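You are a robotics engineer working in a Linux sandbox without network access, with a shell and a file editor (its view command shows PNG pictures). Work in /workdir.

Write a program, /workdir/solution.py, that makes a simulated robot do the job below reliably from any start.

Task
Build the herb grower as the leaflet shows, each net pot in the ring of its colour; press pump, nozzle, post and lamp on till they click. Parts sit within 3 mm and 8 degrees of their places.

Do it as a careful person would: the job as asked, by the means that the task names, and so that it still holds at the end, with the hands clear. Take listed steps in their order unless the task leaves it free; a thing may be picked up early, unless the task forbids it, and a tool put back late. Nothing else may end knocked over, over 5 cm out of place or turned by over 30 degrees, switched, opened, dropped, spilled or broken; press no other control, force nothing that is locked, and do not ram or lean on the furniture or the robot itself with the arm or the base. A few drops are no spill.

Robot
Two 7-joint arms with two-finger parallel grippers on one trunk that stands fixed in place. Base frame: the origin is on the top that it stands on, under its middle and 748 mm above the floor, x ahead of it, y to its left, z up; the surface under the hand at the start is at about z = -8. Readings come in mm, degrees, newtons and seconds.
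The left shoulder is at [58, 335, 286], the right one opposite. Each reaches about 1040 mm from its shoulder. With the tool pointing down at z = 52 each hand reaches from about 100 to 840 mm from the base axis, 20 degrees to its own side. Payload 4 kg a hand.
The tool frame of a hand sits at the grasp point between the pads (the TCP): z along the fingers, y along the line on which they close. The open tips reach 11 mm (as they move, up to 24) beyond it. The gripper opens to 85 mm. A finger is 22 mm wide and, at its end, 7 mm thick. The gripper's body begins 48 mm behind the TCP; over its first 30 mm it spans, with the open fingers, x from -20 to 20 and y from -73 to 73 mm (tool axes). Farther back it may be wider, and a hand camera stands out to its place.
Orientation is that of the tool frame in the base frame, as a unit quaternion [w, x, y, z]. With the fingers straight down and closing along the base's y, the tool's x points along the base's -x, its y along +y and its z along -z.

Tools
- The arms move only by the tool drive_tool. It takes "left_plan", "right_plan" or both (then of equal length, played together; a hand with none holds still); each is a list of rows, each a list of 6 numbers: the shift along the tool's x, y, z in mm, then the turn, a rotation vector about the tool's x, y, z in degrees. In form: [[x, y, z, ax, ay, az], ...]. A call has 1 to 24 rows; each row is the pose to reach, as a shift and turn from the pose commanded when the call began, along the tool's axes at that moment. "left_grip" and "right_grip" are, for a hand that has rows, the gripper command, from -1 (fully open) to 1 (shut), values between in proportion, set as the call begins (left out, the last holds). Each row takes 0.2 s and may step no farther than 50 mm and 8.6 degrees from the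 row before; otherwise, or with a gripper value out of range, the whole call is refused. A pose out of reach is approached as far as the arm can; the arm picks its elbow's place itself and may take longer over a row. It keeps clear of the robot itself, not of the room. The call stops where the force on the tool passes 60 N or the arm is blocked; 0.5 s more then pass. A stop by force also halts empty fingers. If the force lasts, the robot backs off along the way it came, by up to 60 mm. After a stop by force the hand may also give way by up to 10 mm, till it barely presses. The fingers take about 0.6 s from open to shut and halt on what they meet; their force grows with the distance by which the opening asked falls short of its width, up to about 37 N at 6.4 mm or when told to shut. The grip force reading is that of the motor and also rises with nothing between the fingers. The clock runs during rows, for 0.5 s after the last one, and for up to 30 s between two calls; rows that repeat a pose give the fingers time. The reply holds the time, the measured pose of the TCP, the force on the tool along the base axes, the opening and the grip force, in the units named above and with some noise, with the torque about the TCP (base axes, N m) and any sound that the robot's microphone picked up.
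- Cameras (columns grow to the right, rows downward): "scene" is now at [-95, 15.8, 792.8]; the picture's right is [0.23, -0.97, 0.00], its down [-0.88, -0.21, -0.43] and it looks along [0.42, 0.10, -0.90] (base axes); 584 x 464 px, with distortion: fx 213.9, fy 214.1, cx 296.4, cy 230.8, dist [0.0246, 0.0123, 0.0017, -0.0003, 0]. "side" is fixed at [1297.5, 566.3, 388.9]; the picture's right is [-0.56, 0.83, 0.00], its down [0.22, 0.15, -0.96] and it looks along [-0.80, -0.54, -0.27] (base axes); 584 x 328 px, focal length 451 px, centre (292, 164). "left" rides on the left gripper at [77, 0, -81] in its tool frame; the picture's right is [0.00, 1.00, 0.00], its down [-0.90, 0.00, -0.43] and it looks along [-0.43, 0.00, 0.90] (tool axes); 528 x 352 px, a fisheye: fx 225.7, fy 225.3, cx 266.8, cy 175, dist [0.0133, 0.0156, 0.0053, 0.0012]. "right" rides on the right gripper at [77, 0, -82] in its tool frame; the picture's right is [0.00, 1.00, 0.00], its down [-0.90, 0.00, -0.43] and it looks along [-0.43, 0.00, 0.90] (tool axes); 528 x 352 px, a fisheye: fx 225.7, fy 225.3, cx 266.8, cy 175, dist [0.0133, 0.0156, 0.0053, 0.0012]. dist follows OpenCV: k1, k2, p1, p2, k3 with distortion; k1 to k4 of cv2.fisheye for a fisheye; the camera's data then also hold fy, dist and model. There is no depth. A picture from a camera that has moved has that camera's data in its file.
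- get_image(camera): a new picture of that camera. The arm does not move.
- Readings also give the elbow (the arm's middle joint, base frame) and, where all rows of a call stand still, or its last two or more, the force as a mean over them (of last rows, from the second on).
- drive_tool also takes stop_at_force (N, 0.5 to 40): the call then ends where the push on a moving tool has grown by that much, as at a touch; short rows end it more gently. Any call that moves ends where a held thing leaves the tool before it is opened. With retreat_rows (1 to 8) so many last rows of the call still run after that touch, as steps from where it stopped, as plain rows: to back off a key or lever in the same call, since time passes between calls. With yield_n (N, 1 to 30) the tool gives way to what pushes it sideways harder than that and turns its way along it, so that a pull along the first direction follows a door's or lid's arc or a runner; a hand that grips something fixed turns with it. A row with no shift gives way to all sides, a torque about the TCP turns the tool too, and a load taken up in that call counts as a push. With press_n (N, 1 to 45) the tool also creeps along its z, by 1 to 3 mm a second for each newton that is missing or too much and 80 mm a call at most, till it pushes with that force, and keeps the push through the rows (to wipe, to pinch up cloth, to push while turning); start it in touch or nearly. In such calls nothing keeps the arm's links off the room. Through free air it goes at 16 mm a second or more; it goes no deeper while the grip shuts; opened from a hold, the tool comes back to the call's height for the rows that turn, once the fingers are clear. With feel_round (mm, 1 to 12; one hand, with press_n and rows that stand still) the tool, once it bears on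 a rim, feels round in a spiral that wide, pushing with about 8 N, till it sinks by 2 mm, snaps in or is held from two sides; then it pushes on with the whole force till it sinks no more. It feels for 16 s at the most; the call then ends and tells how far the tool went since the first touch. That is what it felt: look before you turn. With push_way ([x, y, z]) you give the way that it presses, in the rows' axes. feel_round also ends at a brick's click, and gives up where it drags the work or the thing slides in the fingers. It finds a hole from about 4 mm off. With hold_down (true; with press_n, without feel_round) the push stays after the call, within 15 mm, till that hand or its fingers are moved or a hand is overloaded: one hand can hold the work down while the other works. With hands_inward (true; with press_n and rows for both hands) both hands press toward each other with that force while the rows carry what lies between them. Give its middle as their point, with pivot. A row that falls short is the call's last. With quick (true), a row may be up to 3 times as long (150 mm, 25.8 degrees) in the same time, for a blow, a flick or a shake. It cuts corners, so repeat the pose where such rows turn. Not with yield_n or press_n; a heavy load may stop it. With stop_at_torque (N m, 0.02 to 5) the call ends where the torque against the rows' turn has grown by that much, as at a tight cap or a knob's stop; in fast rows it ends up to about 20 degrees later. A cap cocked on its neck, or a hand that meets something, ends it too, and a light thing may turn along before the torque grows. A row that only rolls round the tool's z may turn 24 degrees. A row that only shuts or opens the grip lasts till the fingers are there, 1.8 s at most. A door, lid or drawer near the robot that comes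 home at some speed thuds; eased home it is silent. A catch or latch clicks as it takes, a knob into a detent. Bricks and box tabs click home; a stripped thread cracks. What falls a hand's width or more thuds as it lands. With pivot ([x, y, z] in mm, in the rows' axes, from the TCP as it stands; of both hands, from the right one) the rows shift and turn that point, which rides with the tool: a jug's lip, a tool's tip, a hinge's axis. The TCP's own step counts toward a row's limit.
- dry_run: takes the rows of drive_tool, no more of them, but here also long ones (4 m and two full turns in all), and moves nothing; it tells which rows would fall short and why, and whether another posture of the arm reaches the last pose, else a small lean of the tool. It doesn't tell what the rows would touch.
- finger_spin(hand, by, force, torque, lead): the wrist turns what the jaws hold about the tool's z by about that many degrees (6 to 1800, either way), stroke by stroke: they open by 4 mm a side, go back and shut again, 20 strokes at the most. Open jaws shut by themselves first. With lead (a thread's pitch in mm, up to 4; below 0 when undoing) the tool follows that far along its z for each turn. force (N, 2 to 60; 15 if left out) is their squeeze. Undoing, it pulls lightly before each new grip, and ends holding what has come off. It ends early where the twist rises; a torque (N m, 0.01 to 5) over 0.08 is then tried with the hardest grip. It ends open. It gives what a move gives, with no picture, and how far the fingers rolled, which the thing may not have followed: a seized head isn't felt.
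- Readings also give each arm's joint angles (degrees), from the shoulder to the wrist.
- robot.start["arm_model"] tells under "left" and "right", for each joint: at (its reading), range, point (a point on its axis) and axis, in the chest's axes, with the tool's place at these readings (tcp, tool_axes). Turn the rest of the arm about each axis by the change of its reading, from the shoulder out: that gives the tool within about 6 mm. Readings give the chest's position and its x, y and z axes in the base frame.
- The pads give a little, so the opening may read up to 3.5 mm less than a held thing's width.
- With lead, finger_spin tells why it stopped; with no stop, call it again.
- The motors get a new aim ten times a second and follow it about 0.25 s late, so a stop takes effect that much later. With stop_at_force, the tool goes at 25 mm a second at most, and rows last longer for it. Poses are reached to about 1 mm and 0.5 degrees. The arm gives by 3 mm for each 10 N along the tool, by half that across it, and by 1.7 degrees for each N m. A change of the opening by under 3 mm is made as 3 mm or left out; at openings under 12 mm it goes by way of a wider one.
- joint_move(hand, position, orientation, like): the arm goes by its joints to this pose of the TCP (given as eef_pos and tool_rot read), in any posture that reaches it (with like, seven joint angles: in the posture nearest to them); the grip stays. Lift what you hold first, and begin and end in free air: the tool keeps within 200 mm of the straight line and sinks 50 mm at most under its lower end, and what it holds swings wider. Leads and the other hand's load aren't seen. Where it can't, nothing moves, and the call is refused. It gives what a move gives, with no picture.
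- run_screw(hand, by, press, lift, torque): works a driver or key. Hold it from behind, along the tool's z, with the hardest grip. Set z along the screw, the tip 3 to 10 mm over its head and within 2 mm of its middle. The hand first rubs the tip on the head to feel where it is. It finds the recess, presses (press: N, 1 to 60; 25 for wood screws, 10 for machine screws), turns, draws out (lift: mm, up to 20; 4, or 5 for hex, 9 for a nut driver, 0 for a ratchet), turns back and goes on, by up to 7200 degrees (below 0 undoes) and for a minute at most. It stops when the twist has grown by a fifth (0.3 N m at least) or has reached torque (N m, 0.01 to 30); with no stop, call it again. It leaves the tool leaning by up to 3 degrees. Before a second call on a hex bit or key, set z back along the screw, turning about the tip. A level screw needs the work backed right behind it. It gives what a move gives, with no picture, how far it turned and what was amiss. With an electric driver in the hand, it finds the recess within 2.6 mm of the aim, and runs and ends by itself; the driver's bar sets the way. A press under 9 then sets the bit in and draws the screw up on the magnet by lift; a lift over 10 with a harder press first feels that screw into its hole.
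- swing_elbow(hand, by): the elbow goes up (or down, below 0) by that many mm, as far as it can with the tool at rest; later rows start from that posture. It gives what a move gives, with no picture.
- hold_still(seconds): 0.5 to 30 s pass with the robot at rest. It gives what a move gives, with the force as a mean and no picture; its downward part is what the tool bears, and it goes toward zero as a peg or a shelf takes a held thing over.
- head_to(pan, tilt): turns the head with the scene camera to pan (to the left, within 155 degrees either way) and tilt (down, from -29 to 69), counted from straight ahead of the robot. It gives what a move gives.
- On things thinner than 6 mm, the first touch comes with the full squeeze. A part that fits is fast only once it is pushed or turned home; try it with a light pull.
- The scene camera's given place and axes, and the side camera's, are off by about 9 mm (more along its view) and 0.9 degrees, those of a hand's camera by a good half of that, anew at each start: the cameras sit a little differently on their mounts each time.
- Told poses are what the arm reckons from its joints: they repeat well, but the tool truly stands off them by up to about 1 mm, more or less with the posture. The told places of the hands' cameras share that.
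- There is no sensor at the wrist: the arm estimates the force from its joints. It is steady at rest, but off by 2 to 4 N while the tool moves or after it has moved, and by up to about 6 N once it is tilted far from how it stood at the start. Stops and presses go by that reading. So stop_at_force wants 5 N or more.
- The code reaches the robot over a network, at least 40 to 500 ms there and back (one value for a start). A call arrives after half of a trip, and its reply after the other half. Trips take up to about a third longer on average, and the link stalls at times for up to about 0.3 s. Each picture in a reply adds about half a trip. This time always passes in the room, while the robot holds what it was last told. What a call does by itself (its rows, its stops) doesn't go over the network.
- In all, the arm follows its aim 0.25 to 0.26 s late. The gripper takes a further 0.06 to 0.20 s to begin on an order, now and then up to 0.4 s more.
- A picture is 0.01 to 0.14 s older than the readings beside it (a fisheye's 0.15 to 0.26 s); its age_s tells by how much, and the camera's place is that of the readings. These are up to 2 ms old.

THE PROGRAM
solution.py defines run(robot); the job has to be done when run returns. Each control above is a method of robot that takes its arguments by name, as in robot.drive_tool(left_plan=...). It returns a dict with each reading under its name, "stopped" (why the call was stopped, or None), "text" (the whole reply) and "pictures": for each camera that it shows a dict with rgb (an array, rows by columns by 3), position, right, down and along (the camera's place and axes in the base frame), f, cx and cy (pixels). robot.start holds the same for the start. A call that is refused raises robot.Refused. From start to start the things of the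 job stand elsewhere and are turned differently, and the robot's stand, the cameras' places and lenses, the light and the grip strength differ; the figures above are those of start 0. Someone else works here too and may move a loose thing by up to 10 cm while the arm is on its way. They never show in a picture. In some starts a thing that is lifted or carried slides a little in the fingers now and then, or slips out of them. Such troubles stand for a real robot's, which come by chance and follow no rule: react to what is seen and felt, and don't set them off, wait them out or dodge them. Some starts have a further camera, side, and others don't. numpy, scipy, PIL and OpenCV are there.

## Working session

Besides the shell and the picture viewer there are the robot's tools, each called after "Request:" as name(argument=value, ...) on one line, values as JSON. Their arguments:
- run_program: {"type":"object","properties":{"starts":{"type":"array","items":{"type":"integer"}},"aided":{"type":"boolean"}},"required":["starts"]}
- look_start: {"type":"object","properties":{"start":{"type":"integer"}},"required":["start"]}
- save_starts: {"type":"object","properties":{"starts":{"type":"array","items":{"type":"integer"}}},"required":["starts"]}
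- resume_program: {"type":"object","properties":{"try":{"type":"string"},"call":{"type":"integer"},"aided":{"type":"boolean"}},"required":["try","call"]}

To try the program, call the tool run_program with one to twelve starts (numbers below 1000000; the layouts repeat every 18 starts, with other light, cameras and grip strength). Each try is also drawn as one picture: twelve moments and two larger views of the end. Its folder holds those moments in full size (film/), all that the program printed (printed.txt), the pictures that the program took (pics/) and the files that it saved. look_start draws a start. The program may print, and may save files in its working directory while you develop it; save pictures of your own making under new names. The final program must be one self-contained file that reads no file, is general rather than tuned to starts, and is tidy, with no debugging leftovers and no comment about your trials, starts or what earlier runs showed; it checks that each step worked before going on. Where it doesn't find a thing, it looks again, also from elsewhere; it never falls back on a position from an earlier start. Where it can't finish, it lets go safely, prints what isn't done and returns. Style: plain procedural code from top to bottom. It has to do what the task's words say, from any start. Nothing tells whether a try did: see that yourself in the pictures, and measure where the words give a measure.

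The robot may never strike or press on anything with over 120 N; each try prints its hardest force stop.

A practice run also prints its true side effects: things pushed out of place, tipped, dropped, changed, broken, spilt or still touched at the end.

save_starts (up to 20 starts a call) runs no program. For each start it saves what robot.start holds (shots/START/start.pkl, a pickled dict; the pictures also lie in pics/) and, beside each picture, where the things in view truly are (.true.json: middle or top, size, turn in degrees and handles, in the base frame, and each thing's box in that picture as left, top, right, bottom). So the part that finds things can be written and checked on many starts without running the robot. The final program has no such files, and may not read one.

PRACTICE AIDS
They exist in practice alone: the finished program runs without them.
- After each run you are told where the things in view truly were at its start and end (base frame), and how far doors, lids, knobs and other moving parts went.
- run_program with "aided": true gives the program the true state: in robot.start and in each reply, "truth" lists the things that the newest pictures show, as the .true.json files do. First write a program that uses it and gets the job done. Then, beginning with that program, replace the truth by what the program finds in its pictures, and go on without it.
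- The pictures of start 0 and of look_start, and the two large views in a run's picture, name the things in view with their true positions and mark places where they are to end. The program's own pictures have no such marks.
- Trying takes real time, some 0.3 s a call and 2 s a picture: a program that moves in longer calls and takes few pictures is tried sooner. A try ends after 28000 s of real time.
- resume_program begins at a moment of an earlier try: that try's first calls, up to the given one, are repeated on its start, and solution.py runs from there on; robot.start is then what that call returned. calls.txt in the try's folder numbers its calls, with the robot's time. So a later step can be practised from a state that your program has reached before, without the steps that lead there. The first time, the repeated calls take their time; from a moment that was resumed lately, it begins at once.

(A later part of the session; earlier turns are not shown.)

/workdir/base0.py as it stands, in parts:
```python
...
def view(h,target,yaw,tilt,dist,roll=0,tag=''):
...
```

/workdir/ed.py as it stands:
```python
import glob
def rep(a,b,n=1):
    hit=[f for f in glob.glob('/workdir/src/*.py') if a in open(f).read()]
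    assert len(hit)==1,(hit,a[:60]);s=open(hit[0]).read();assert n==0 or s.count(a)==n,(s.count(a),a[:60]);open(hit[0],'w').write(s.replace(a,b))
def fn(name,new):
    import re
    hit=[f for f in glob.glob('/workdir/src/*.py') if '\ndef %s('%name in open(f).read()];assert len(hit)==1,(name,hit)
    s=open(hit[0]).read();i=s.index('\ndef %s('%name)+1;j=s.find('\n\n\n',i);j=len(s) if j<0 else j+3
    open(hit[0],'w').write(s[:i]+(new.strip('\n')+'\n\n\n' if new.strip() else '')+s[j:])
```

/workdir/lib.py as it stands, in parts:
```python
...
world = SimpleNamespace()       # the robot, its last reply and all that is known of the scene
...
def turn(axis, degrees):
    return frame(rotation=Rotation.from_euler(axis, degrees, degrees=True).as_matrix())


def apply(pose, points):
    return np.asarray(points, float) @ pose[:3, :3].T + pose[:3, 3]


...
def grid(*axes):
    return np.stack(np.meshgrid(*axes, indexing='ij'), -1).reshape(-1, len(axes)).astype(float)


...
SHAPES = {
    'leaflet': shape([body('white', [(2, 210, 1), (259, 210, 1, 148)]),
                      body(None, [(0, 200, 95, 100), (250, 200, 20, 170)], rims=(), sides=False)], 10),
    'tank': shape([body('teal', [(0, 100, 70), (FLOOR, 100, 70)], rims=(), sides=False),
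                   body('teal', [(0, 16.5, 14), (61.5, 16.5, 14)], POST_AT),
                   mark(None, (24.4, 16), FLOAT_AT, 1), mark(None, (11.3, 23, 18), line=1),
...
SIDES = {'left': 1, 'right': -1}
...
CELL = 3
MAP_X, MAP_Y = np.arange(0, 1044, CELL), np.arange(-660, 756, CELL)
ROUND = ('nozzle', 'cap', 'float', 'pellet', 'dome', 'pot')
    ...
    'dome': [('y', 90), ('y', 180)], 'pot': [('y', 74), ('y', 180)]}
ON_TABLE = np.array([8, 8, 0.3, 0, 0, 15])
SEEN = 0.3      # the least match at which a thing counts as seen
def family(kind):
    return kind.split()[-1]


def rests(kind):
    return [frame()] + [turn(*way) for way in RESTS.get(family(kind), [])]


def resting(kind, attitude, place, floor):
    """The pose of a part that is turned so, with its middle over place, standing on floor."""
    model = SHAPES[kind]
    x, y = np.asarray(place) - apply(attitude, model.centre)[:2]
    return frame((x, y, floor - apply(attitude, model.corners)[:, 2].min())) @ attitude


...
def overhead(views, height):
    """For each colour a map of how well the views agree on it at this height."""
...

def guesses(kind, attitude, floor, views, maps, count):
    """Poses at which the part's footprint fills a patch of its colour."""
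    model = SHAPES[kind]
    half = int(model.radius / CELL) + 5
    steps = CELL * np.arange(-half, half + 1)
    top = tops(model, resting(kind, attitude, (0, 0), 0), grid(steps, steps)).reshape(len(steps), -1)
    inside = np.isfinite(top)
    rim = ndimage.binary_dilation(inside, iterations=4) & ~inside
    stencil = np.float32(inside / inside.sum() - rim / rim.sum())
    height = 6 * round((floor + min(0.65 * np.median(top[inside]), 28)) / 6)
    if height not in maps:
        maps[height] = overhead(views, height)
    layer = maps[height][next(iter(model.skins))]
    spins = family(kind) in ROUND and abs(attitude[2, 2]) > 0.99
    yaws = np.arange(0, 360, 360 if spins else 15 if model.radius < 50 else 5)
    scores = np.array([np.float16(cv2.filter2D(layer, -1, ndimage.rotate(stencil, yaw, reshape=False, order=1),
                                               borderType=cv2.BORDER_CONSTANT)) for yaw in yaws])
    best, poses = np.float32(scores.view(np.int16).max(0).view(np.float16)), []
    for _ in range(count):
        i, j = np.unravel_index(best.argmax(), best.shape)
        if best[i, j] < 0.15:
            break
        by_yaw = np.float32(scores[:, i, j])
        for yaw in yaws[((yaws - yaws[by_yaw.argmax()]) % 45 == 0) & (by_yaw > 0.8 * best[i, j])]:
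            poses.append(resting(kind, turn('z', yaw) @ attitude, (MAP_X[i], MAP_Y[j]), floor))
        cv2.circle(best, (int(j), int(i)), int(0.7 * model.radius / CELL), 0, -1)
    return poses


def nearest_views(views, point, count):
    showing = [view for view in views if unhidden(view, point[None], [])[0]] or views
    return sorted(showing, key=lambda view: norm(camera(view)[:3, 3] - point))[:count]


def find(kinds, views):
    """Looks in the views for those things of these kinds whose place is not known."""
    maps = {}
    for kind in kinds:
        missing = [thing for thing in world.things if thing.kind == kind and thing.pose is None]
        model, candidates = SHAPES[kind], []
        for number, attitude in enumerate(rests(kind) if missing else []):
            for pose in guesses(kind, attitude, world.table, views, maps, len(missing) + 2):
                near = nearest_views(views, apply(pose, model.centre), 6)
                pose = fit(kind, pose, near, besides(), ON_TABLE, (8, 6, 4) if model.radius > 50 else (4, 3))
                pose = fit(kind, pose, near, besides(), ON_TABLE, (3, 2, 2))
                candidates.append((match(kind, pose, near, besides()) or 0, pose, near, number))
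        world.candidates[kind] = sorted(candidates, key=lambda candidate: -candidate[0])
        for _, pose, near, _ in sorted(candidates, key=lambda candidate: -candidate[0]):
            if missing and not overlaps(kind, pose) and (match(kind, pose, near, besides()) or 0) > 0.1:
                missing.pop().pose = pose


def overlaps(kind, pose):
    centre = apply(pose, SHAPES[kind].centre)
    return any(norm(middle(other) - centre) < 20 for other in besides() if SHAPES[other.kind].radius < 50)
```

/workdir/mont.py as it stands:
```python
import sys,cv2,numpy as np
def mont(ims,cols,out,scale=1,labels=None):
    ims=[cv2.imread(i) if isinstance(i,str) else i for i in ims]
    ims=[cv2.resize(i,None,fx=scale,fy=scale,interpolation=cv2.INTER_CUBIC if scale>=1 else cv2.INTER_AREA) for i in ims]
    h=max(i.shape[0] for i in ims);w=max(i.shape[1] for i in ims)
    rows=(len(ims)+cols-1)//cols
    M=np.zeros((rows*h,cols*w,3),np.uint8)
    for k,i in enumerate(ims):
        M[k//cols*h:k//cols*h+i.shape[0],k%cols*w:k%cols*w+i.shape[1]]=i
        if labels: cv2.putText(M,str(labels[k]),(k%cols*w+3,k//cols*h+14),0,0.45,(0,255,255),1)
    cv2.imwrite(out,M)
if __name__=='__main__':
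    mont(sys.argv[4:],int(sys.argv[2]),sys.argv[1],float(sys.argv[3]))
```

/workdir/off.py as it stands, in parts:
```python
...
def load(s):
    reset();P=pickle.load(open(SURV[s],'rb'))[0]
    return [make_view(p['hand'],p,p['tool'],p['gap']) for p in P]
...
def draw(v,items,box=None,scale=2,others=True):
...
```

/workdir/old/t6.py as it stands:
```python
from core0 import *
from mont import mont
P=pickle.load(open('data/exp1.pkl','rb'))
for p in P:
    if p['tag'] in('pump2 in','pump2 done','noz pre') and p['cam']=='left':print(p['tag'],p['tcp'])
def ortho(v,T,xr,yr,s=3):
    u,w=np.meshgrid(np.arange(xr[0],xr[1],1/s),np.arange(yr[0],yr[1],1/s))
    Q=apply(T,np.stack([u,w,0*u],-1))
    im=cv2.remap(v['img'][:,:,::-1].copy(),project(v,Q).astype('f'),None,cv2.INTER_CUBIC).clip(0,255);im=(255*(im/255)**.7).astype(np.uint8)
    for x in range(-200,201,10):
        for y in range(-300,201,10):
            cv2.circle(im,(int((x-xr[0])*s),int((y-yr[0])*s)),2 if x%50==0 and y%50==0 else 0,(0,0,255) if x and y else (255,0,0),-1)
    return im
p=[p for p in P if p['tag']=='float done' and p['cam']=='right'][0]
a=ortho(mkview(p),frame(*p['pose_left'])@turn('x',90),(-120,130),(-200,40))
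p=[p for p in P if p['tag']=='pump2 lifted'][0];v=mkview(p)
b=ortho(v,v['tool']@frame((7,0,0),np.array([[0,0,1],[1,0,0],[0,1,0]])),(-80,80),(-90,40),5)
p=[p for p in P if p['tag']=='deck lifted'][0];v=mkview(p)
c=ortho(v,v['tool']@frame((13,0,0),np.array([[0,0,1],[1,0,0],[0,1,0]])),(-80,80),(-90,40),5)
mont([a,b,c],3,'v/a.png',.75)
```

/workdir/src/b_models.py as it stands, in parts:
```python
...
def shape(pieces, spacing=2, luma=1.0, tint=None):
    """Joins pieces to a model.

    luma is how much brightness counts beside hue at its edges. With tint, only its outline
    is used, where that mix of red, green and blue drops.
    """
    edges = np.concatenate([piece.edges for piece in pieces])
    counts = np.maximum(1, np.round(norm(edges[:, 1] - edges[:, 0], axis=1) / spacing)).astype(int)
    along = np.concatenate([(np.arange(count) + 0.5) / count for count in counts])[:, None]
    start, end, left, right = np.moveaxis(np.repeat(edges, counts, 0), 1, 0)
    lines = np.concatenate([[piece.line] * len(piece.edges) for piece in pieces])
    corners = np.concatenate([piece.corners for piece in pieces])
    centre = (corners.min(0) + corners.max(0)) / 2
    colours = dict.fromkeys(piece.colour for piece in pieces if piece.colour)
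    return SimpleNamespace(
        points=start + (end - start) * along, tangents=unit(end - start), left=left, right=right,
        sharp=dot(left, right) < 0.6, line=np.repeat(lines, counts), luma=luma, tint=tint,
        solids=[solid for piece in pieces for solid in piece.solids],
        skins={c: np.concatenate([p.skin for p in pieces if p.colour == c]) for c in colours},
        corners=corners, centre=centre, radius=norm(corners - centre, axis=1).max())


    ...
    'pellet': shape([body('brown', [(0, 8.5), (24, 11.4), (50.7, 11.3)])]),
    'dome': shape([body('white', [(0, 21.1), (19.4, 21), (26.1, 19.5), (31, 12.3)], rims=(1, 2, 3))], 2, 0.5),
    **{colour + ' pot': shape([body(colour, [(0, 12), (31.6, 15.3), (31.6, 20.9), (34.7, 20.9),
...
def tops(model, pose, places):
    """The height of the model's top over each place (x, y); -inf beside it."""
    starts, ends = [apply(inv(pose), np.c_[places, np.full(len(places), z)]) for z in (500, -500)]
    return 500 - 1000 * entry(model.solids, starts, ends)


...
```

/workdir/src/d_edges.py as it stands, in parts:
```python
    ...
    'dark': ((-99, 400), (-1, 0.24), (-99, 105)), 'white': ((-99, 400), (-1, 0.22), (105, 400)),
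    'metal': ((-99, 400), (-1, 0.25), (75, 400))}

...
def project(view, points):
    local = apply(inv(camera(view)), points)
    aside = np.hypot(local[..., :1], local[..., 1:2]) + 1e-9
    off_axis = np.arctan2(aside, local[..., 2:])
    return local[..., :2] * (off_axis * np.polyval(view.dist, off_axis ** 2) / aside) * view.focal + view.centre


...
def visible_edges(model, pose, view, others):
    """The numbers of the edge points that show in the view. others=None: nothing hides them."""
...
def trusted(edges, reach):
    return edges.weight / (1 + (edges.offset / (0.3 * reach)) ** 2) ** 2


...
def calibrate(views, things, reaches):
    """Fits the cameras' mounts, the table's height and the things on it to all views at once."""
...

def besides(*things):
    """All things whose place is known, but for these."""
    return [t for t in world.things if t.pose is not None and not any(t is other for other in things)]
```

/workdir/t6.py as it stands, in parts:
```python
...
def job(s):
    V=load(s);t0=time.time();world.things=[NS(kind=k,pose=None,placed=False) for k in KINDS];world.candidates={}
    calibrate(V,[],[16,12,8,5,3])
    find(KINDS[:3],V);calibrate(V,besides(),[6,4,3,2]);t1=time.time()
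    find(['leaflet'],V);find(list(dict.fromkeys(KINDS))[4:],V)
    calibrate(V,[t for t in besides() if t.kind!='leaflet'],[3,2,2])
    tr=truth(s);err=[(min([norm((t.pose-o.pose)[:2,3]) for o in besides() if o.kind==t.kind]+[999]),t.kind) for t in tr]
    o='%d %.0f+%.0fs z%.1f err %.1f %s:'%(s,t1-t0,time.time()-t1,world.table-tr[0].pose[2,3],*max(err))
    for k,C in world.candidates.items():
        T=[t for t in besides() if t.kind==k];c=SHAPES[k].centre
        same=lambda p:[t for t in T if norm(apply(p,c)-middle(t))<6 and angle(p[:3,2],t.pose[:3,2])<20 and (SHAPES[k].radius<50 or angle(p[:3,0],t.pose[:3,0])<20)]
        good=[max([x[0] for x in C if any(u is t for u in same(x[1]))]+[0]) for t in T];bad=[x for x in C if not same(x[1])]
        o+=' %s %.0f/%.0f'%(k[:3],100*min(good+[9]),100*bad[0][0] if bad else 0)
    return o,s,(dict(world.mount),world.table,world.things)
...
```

View /workdir/v/a.png

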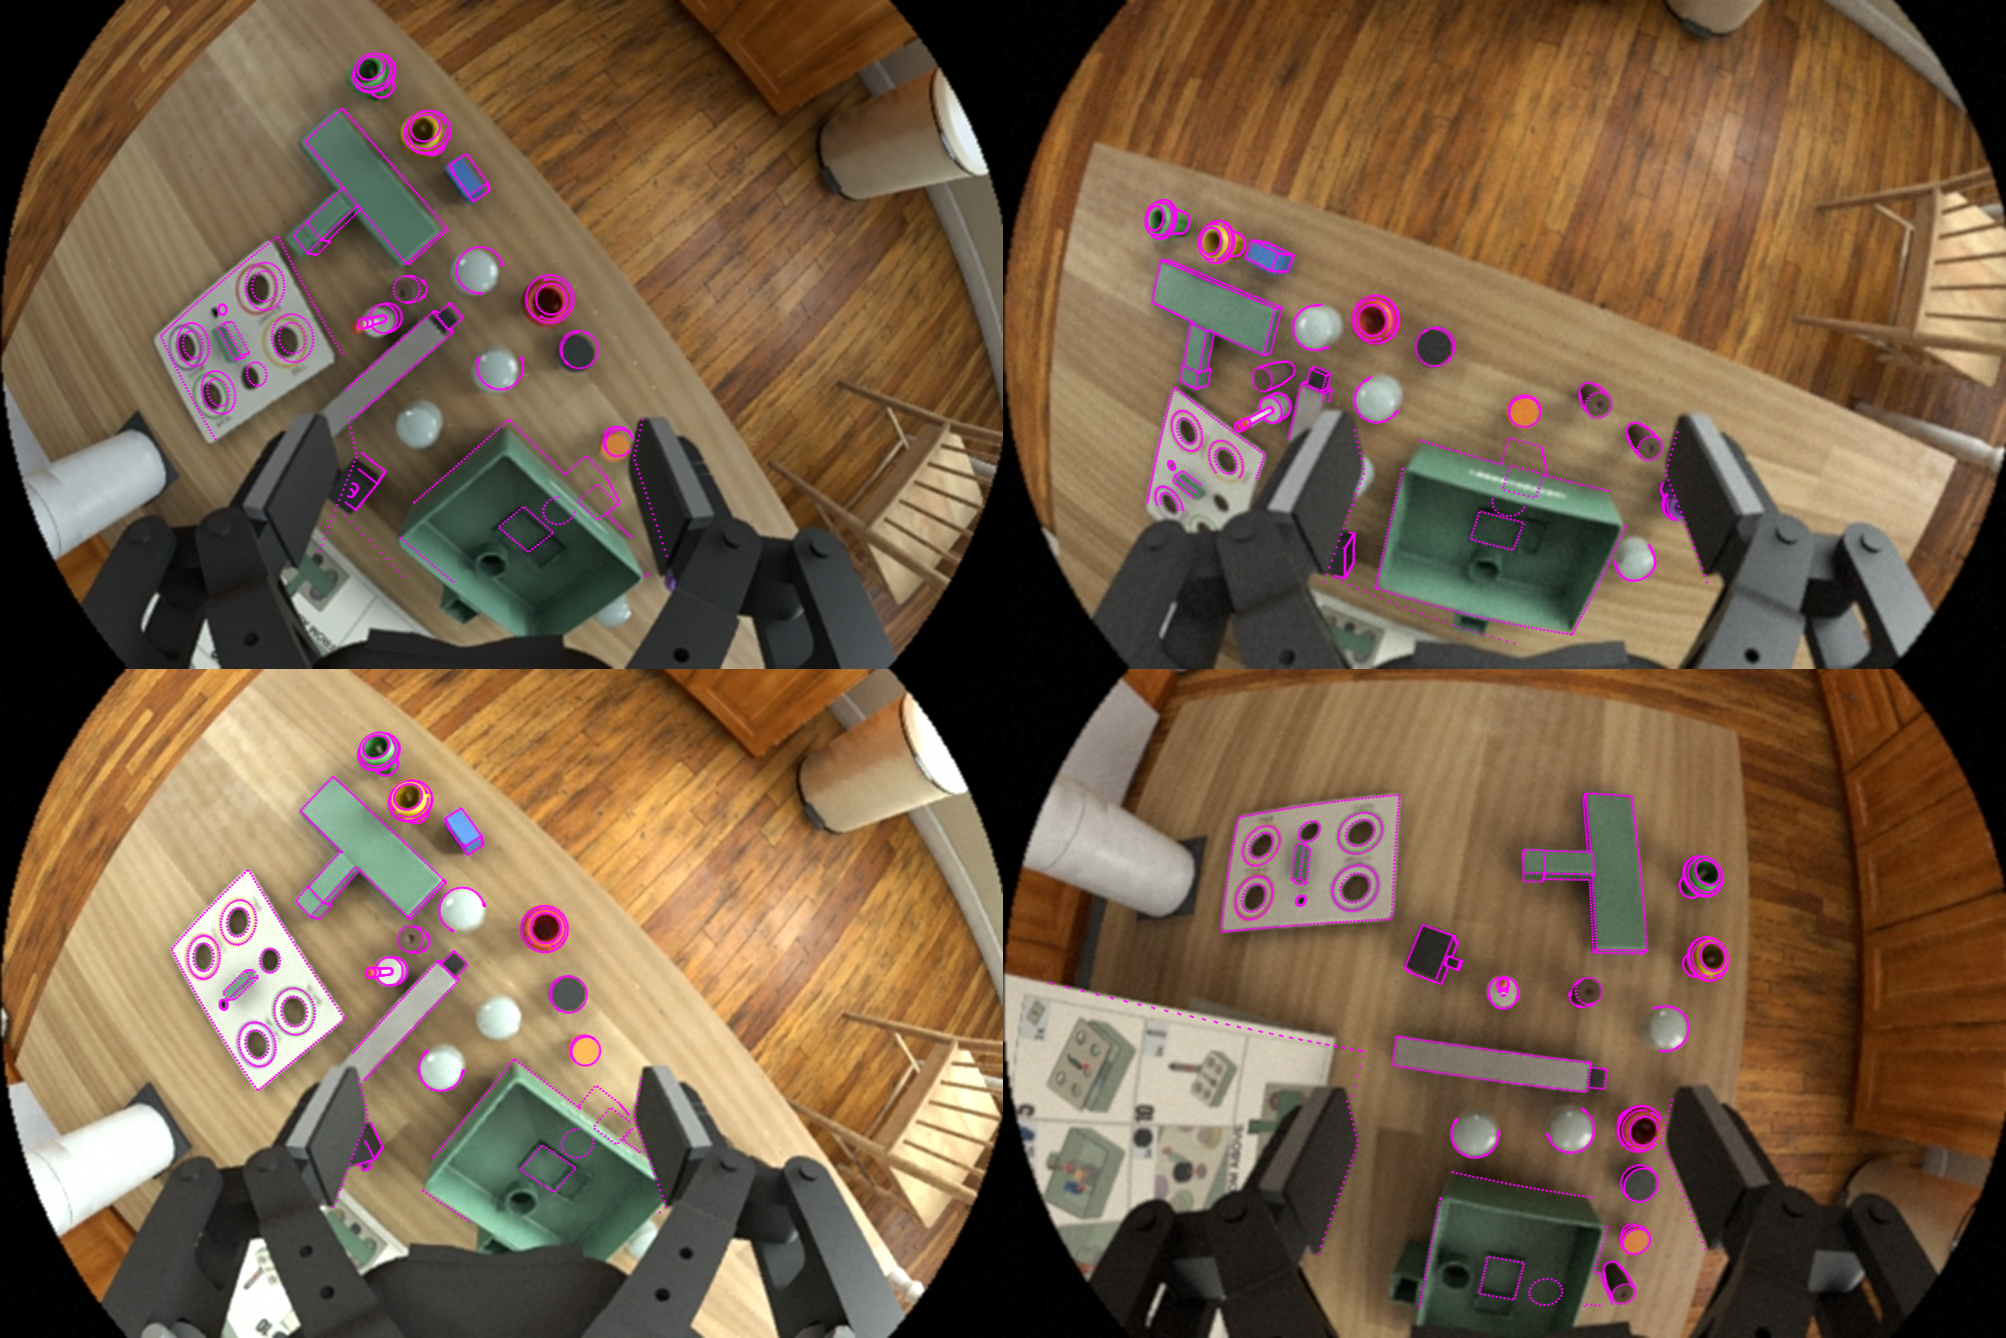

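```bash
cd /workdir && python - <<'E'
from ed import *
rep(", rims=(1, 2, 3))], 2, 0.5)",")], 2, 0.5)")
rep("(0.3 * reach)","(0.4 * reach)")
fn('guesses','''
def guesses(kind, attitude, floor, views, maps, count):
    """Poses at which the part's footprint fills a patch of its colour, at count places at most."""
    model = SHAPES[kind]
    half = int(model.radius / CELL) + 5
    steps = CELL * np.arange(-half, half + 1)
    top = tops(model, resting(kind, attitude, (0, 0), 0), grid(steps, steps)).reshape(len(steps), -1)
    inside = np.isfinite(top)
    rim = ndimage.binary_dilation(inside, iterations=4) & ~inside
    stencil = np.float32(inside / inside.sum() - rim / rim.sum())
    height = 8 * round((floor + min(0.6 * np.percentile(top[inside], 90), 32)) / 8)
    if height not in maps:
        maps[height] = overhead(views, height)
    layer = maps[height][next(iter(model.skins))]
    spins = family(kind) in ROUND and abs(attitude[2, 2]) > 0.99
    yaws = np.arange(0, 360, 360 if spins else 15 if model.radius < 50 else 5)
    scores = np.zeros((len(yaws), *layer.shape), np.uint8)
    for score, yaw in zip(scores, yaws):
        turned = ndimage.rotate(stencil, yaw, reshape=False, order=1)
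        score[:] = 255 * cv2.filter2D(layer, -1, turned, borderType=cv2.BORDER_CONSTANT).clip(0, 1)
    poses, near = [], int(0.6 * model.radius / CELL)
    for _ in range(count):
        corner = np.array(np.unravel_index(scores.argmax(), scores.shape)[1:]).clip(near) - near
        patch = scores[:, corner[0]:corner[0] + 2 * near + 1, corner[1]:corner[1] + 2 * near + 1]
        least = max(30, 0.8 * patch.max())
        while patch.max() > least:
            k, i, j = np.unravel_index(patch.argmax(), patch.shape)
            place = MAP_X[corner[0] + i], MAP_Y[corner[1] + j]
            poses.append(resting(kind, turn('z', yaws[k]) @ attitude, place, floor))
            patch[abs((yaws - yaws[k] + 180) % 360 - 180) < 40] = 0
        patch[:] = 0
    return poses
''')
rep("enumerate(rests(kind) if missing else [])","enumerate(rests(kind)[:3 if kind in('pump','post') else 1] if missing else [])")
rep('''def besides(''','''def calibrate_by_fingers(views):
    """A first correction of each mount, from the pads against the blend of all backgrounds."""
    for hand in SIDES:
        own = [view for view in views if view.hand == hand]
        blend = SimpleNamespace(**{**vars(own[0]), 'rgb': np.median([view.rgb for view in own], axis=0)})
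        calibrate([blend], [], (24, 24, 16, 12, 8, 5, 3))


def besides(''')
E
sed -i 's/calibrate(V,\[\],\[16,12,8,5,3\])/calibrate_by_fingers(V)/' t6.py; python t6.py
```

```text
1 5+9s z2.8 err 0.9 deck: tan 53/36 dec 79/44 lam 66/18 lea 27/26 pos 71/53 pum 70/55 fil 75/28 noz 71/39 cap 72/42 flo 71/22 pur 70/23 red 69/21 gre 65/24 yel 68/23 pel 56/22 dom 46/21
2 4+10s z-1.1 err 1.4 yellow pot: tan 49/34 dec 58/39 lam 65/39 lea 53/36 pos 67/52 pum 56/41 fil 78/31 noz 72/28 cap 80/40 flo 72/15 pur 60/16 red 63/22 gre 73/19 yel 65/20 pel 72/19 dom 54/25
3 5+10s z1.2 err 1.8 yellow pot: tan 42/31 dec 50/35 lam 48/21 lea 37/28 pos 67/41 pum 48/29 fil 75/25 noz 72/43 cap 78/32 flo 67/19 pur 68/23 red 70/18 gre 66/20 yel 63/20 pel 67/27 dom 59/20
4 5+10s z-3.2 err 1.5 dome: tan 56/36 dec 75/46 lam 63/24 lea 43/33 pos 76/49 pum 50/40 fil 80/32 noz 75/26 cap 82/41 flo 75/19 pur 74/22 red 76/31 gre 68/21 yel 70/22 pel 59/51 dom 71/41
5 4+10s z-1.3 err 1.9 pellet: tan 46/28 dec 75/45 lam 55/25 lea 54/28 pos 63/49 pum 64/36 fil 70/23 noz 75/16 cap 74/34 flo 66/14 pur 69/20 red 62/18 gre 60/12 yel 60/15 pel 50/33 dom 55/17
6 5+10s z-2.0 err 1.3 green pot: tan 57/39 dec 75/56 lam 65/30 lea 39/36 pos 74/65 pum 46/26 fil 80/24 noz 73/28 cap 76/30 flo 72/24 pur 65/22 red 64/27 gre 63/20 yel 64/20 pel 76/18 dom 58/13
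7 5+10s z0.6 err 23.1 tank: tan 20/19 dec 54/41 lam 48/21 lea 29/26 pos 69/45 pum 51/48 fil 75/21 noz 74/30 cap 77/40 flo 74/14 pur 66/18 red 71/22 gre 68/22 yel 66/20 pel 68/25 dom 54/19
8 5+10s z-2.3 err 2.2 deck: tan 45/31 dec 54/40 lam 52/22 lea 60/38 pos 70/43 pum 69/52 fil 73/21 noz 74/36 cap 76/37 flo 75/11 pur 72/26 red 70/21 gre 72/24 yel 72/24 pel 61/27 dom 61/40
10 5+11s z2.8 err 2.8 deck: tan 43/17 dec 49/45 lam 39/19 lea 40/27 pos 68/49 pum 59/55 fil 75/19 noz 70/22 cap 73/39 flo 68/18 pur 66/16 red 65/19 gre 68/23 yel 68/22 pel 60/20 dom 53/25
11 5+10s z-3.1 err 15.8 tank: tan 23/13 dec 60/36 lam 48/23 lea 54/27 pos 66/44 pum 56/45 fil 73/24 noz 65/22 cap 68/30 flo 69/12 pur 62/17 red 64/19 gre 61/20 yel 65/23 pel 51/19 dom 57/35
12 5+9s z4.0 err 1.7 deck: tan 55/39 dec 68/48 lam 57/25 lea 42/38 pos 70/52 pum 59/57 fil 78/23 noz 71/26 cap 78/37 flo 65/18 pur 71/19 red 73/17 gre 74/18 yel 71/19 pel 65/57 dom 58/18
13 5+10s z-1.6 err 1.3 deck: tan 55/38 dec 82/46 lam 66/31 lea 50/32 pos 77/60 pum 62/52 fil 81/22 noz 73/53 cap 75/44 flo 76/23 pur 71/22 red 69/21 gre 72/22 yel 69/22 pel 71/2 dom 65/35
14 5+10s z2.8 err 1.6 deck: tan 45/30 dec 77/44 lam 67/25 lea 33/31 pos 69/48 pum 66/53 fil 75/34 noz 66/40 cap 77/49 flo 73/19 pur 78/21 red 74/25 gre 68/25 yel 72/24 pel 66/23 dom 54/19
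15 5+10s z-2.4 err 1.2 purple pot: tan 40/31 dec 48/38 lam 40/16 lea 22/20 pos 54/50 pum 60/47 fil 70/15 noz 68/21 cap 75/35 flo 66/17 pur 65/19 red 64/19 gre 62/14 yel 60/19 pel 59/7 dom 59/36
16 4+10s z-2.9 err 1.3 green pot: tan 58/40 dec 78/48 lam 66/26 lea 60/32 pos 76/43 pum 60/34 fil 83/37 noz 73/25 cap 83/39 flo 71/24 pur 69/19 red 72/27 gre 73/26 yel 69/20 pel 64/31 dom 64/36
17 5+9s z0.5 err 2.4 dome: tan 34/26 dec 65/40 lam 54/29 lea 37/31 pos 65/61 pum 61/52 fil 72/29 noz 65/35 cap 64/35 flo 69/31 pur 67/21 red 62/19 gre 66/21 yel 64/22 pel 70/16 dom 50/18
```

```bash
cd /workdir && python - <<'E'
from ed import *
rep("[8, 8, 0.3, 0, 0, 15]","[8, 8, 0, 0, 0, 15]")
E
cat > t2.py <<'E'
from off import *
R=pickle.load(open('data/cal2.pkl','rb'));ims=[]
for s in (7,11,15):
    V=load(s);world.mount=R[s][0];M=overhead(V,32)
    im=np.dstack([M['white'],M['teal'],M['brown']+M['orange']]).clip(0,1)[::-1,::-1];ims.append(np.uint8(255*im))
mont(ims,3,'v/a.png',1.3)
E
python t2.py
```

```text
(no output)
```

View /workdir/v/a.png

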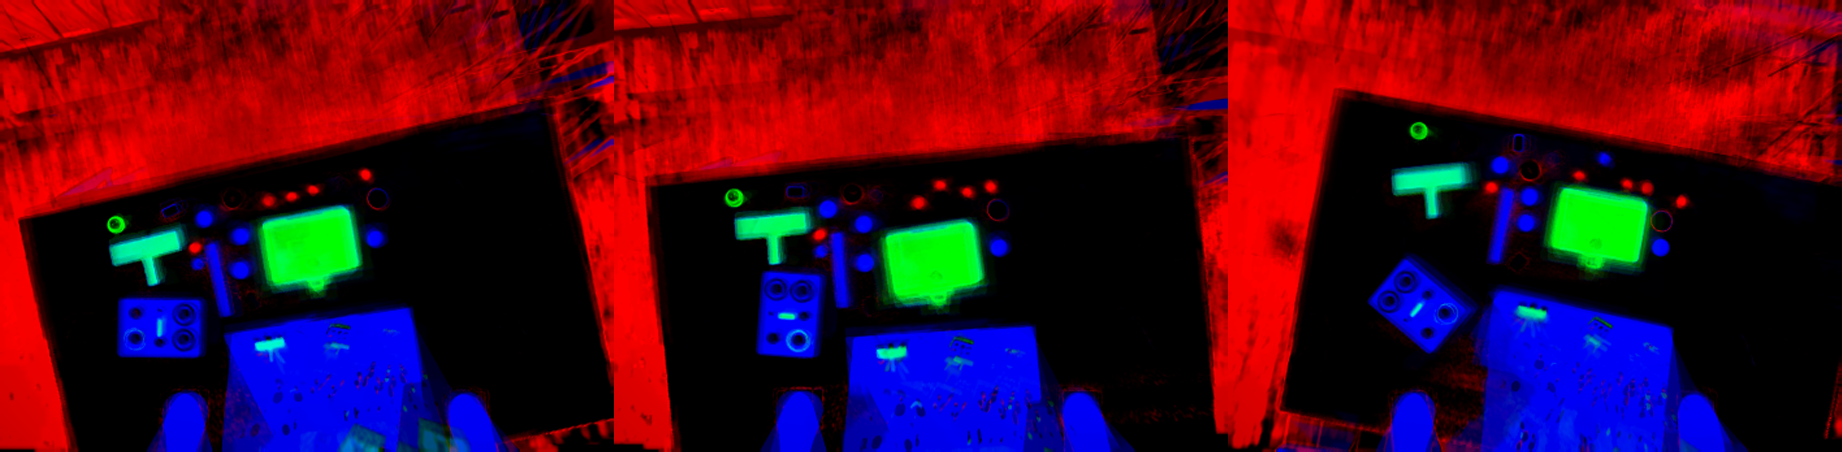

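```bash
cd /workdir && python - <<'E'
from ed import *
rep("half = int(model.radius / CELL) + 5","half = int(model.radius / CELL) + 9")
rep("iterations=4) & ~inside","iterations=8 if model.large else 4) & ~inside")
rep("maps[height][next(iter(model.skins))]","maps[height][next(iter(model.skins))] ** (3 if model.large else 1.5)")
rep("360 if spins else 15 if model.radius < 50 else 5","360 if spins else 5 if model.large else 15")
rep("(8, 6, 4) if model.radius > 50 else (4, 3)","(12, 8, 6, 4) if model.large else (4, 3)")
rep("if SHAPES[other.kind].radius < 50)","if not SHAPES[other.kind].large)")
rep("corners=corners, centre=centre, radius=norm(corners - centre, axis=1).max())","corners=corners, centre=centre, radius=radius, large=radius > 50)")
rep("    colours = dict.fromkeys(","    radius = norm(corners - centre, axis=1).max()\n    colours = dict.fromkeys(")
rep("'metal': ((-99, 400), (-1, 0.25), (75, 400))}","'metal': ((-99, 400), (-1, 0.25), (75, 400)), 'wood': ((24, 40), (0.2, 0.53), (50, 400))}")
E
python t6.py | cut -c1-150
cat > t2.py <<'E'
from off import *
R=pickle.load(open('data/found.pkl','rb'));ims=[]
for s in R:
    V=load(s);world.mount,world.table,world.things=R[s];L=world.things[3];m=SHAPES['leaflet']
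    v=max(V,key=lambda v:len(visible_edges(m,L.pose,v,besides(L))))
    im=draw(v,[world.things[0]],None,1)
    for u in project(v,apply(L.pose,m.points)):cv2.circle(im,tuple(u.round().astype(int)),1,(0,0,255),-1)
    ims.append(im)
mont(ims,4,'v/a.png',.95,list(R))
E
python t2.py
```

```text
1 5+10s z-2.2 err 1.0 tank: tan 0/48 dec 0/58 lam 0/41 lea 47/31 pos 71/54 pum 71/55 fil 77/29 noz 75/40 cap 74/41 flo 72/23 pur 72/23 red 70/22 gre 6
2 5+10s z-1.0 err 1.5 tank: tan 50/38 dec 58/42 lam 65/39 lea 78/31 pos 67/50 pum 56/40 fil 78/31 noz 72/20 cap 79/40 flo 72/16 pur 60/19 red 64/22 gr
3 4+10s z-0.1 err 1.8 yellow pot: tan 37/26 dec 50/35 lam 48/21 lea 93/38 pos 68/45 pum 48/29 fil 74/26 noz 74/43 cap 78/31 flo 67/23 pur 72/22 red 71
4 4+10s z-0.4 err 1.5 dome: tan 44/32 dec 68/41 lam 55/23 lea 91/39 pos 75/48 pum 51/35 fil 81/34 noz 75/26 cap 84/40 flo 75/21 pur 74/23 red 76/30 gr
5 5+11s z-1.4 err 1.9 pellet: tan 47/30 dec 75/60 lam 54/25 lea 74/28 pos 62/47 pum 64/37 fil 69/23 noz 75/16 cap 72/34 flo 66/14 pur 69/20 red 62/18 
6 4+11s z-0.3 err 1.2 deck: tan 54/39 dec 68/53 lam 64/30 lea 89/32 pos 72/55 pum 47/26 fil 80/19 noz 73/31 cap 76/32 flo 72/18 pur 65/23 red 67/27 gr
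7 4+11s z0.3 err 1.6 dome: tan 37/28 dec 54/41 lam 48/21 lea 88/26 pos 68/45 pum 57/52 fil 75/22 noz 72/29 cap 77/40 flo 73/18 pur 67/18 red 71/19 gre
8 5+10s z0.5 err 1.9 yellow pot: tan 45/29 dec 47/41 lam 50/22 lea 93/34 pos 69/42 pum 69/53 fil 73/18 noz 75/37 cap 74/41 flo 75/22 pur 73/25 red 73/
10 4+10s z-0.1 err 1.7 dome: tan 43/27 dec 40/36 lam 41/19 lea 77/21 pos 68/46 pum 60/58 fil 72/19 noz 73/17 cap 74/43 flo 72/19 pur 64/17 red 66/19 g
11 4+10s z0.4 err 1.8 green pot: tan 33/25 dec 47/40 lam 45/22 lea 94/34 pos 65/45 pum 59/46 fil 74/21 noz 67/20 cap 71/31 flo 73/19 pur 64/17 red 67/
12 4+10s z0.9 err 1.4 float: tan 48/29 dec 55/38 lam 53/25 lea 80/74 pos 70/43 pum 62/52 fil 78/24 noz 72/29 cap 78/45 flo 66/18 pur 71/23 red 73/19 g
13 4+10s z1.5 err 1.3 deck: tan 46/35 dec 68/42 lam 55/28 lea 95/35 pos 75/59 pum 62/51 fil 81/24 noz 74/45 cap 77/41 flo 75/21 pur 73/21 red 71/20 gr
14 5+10s z-2.4 err 1.5 tank: tan 0/44 dec 0/57 lam 0/42 lea 46/41 pos 70/53 pum 67/53 fil 78/18 noz 79/33 cap 82/50 flo 75/27 pur 76/23 red 78/24 gre 
15 5+10s z-0.4 err 1.2 purple pot: tan 40/30 dec 48/39 lam 38/16 lea 78/28 pos 64/49 pum 59/47 fil 69/27 noz 68/22 cap 75/32 flo 67/18 pur 67/18 red 6
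16 4+11s z0.2 err 1.2 green pot: tan 53/39 dec 65/41 lam 61/26 lea 97/29 pos 44/43 pum 60/38 fil 84/36 noz 73/26 cap 83/36 flo 73/21 pur 70/19 red 73/
17 4+11s z-0.1 err 2.5 dome: tan 33/26 dec 65/40 lam 53/28 lea 97/35 pos 66/39 pum 61/52 fil 72/29 noz 65/34 cap 63/32 flo 69/29 pur 67/19 red 62/20 g
```

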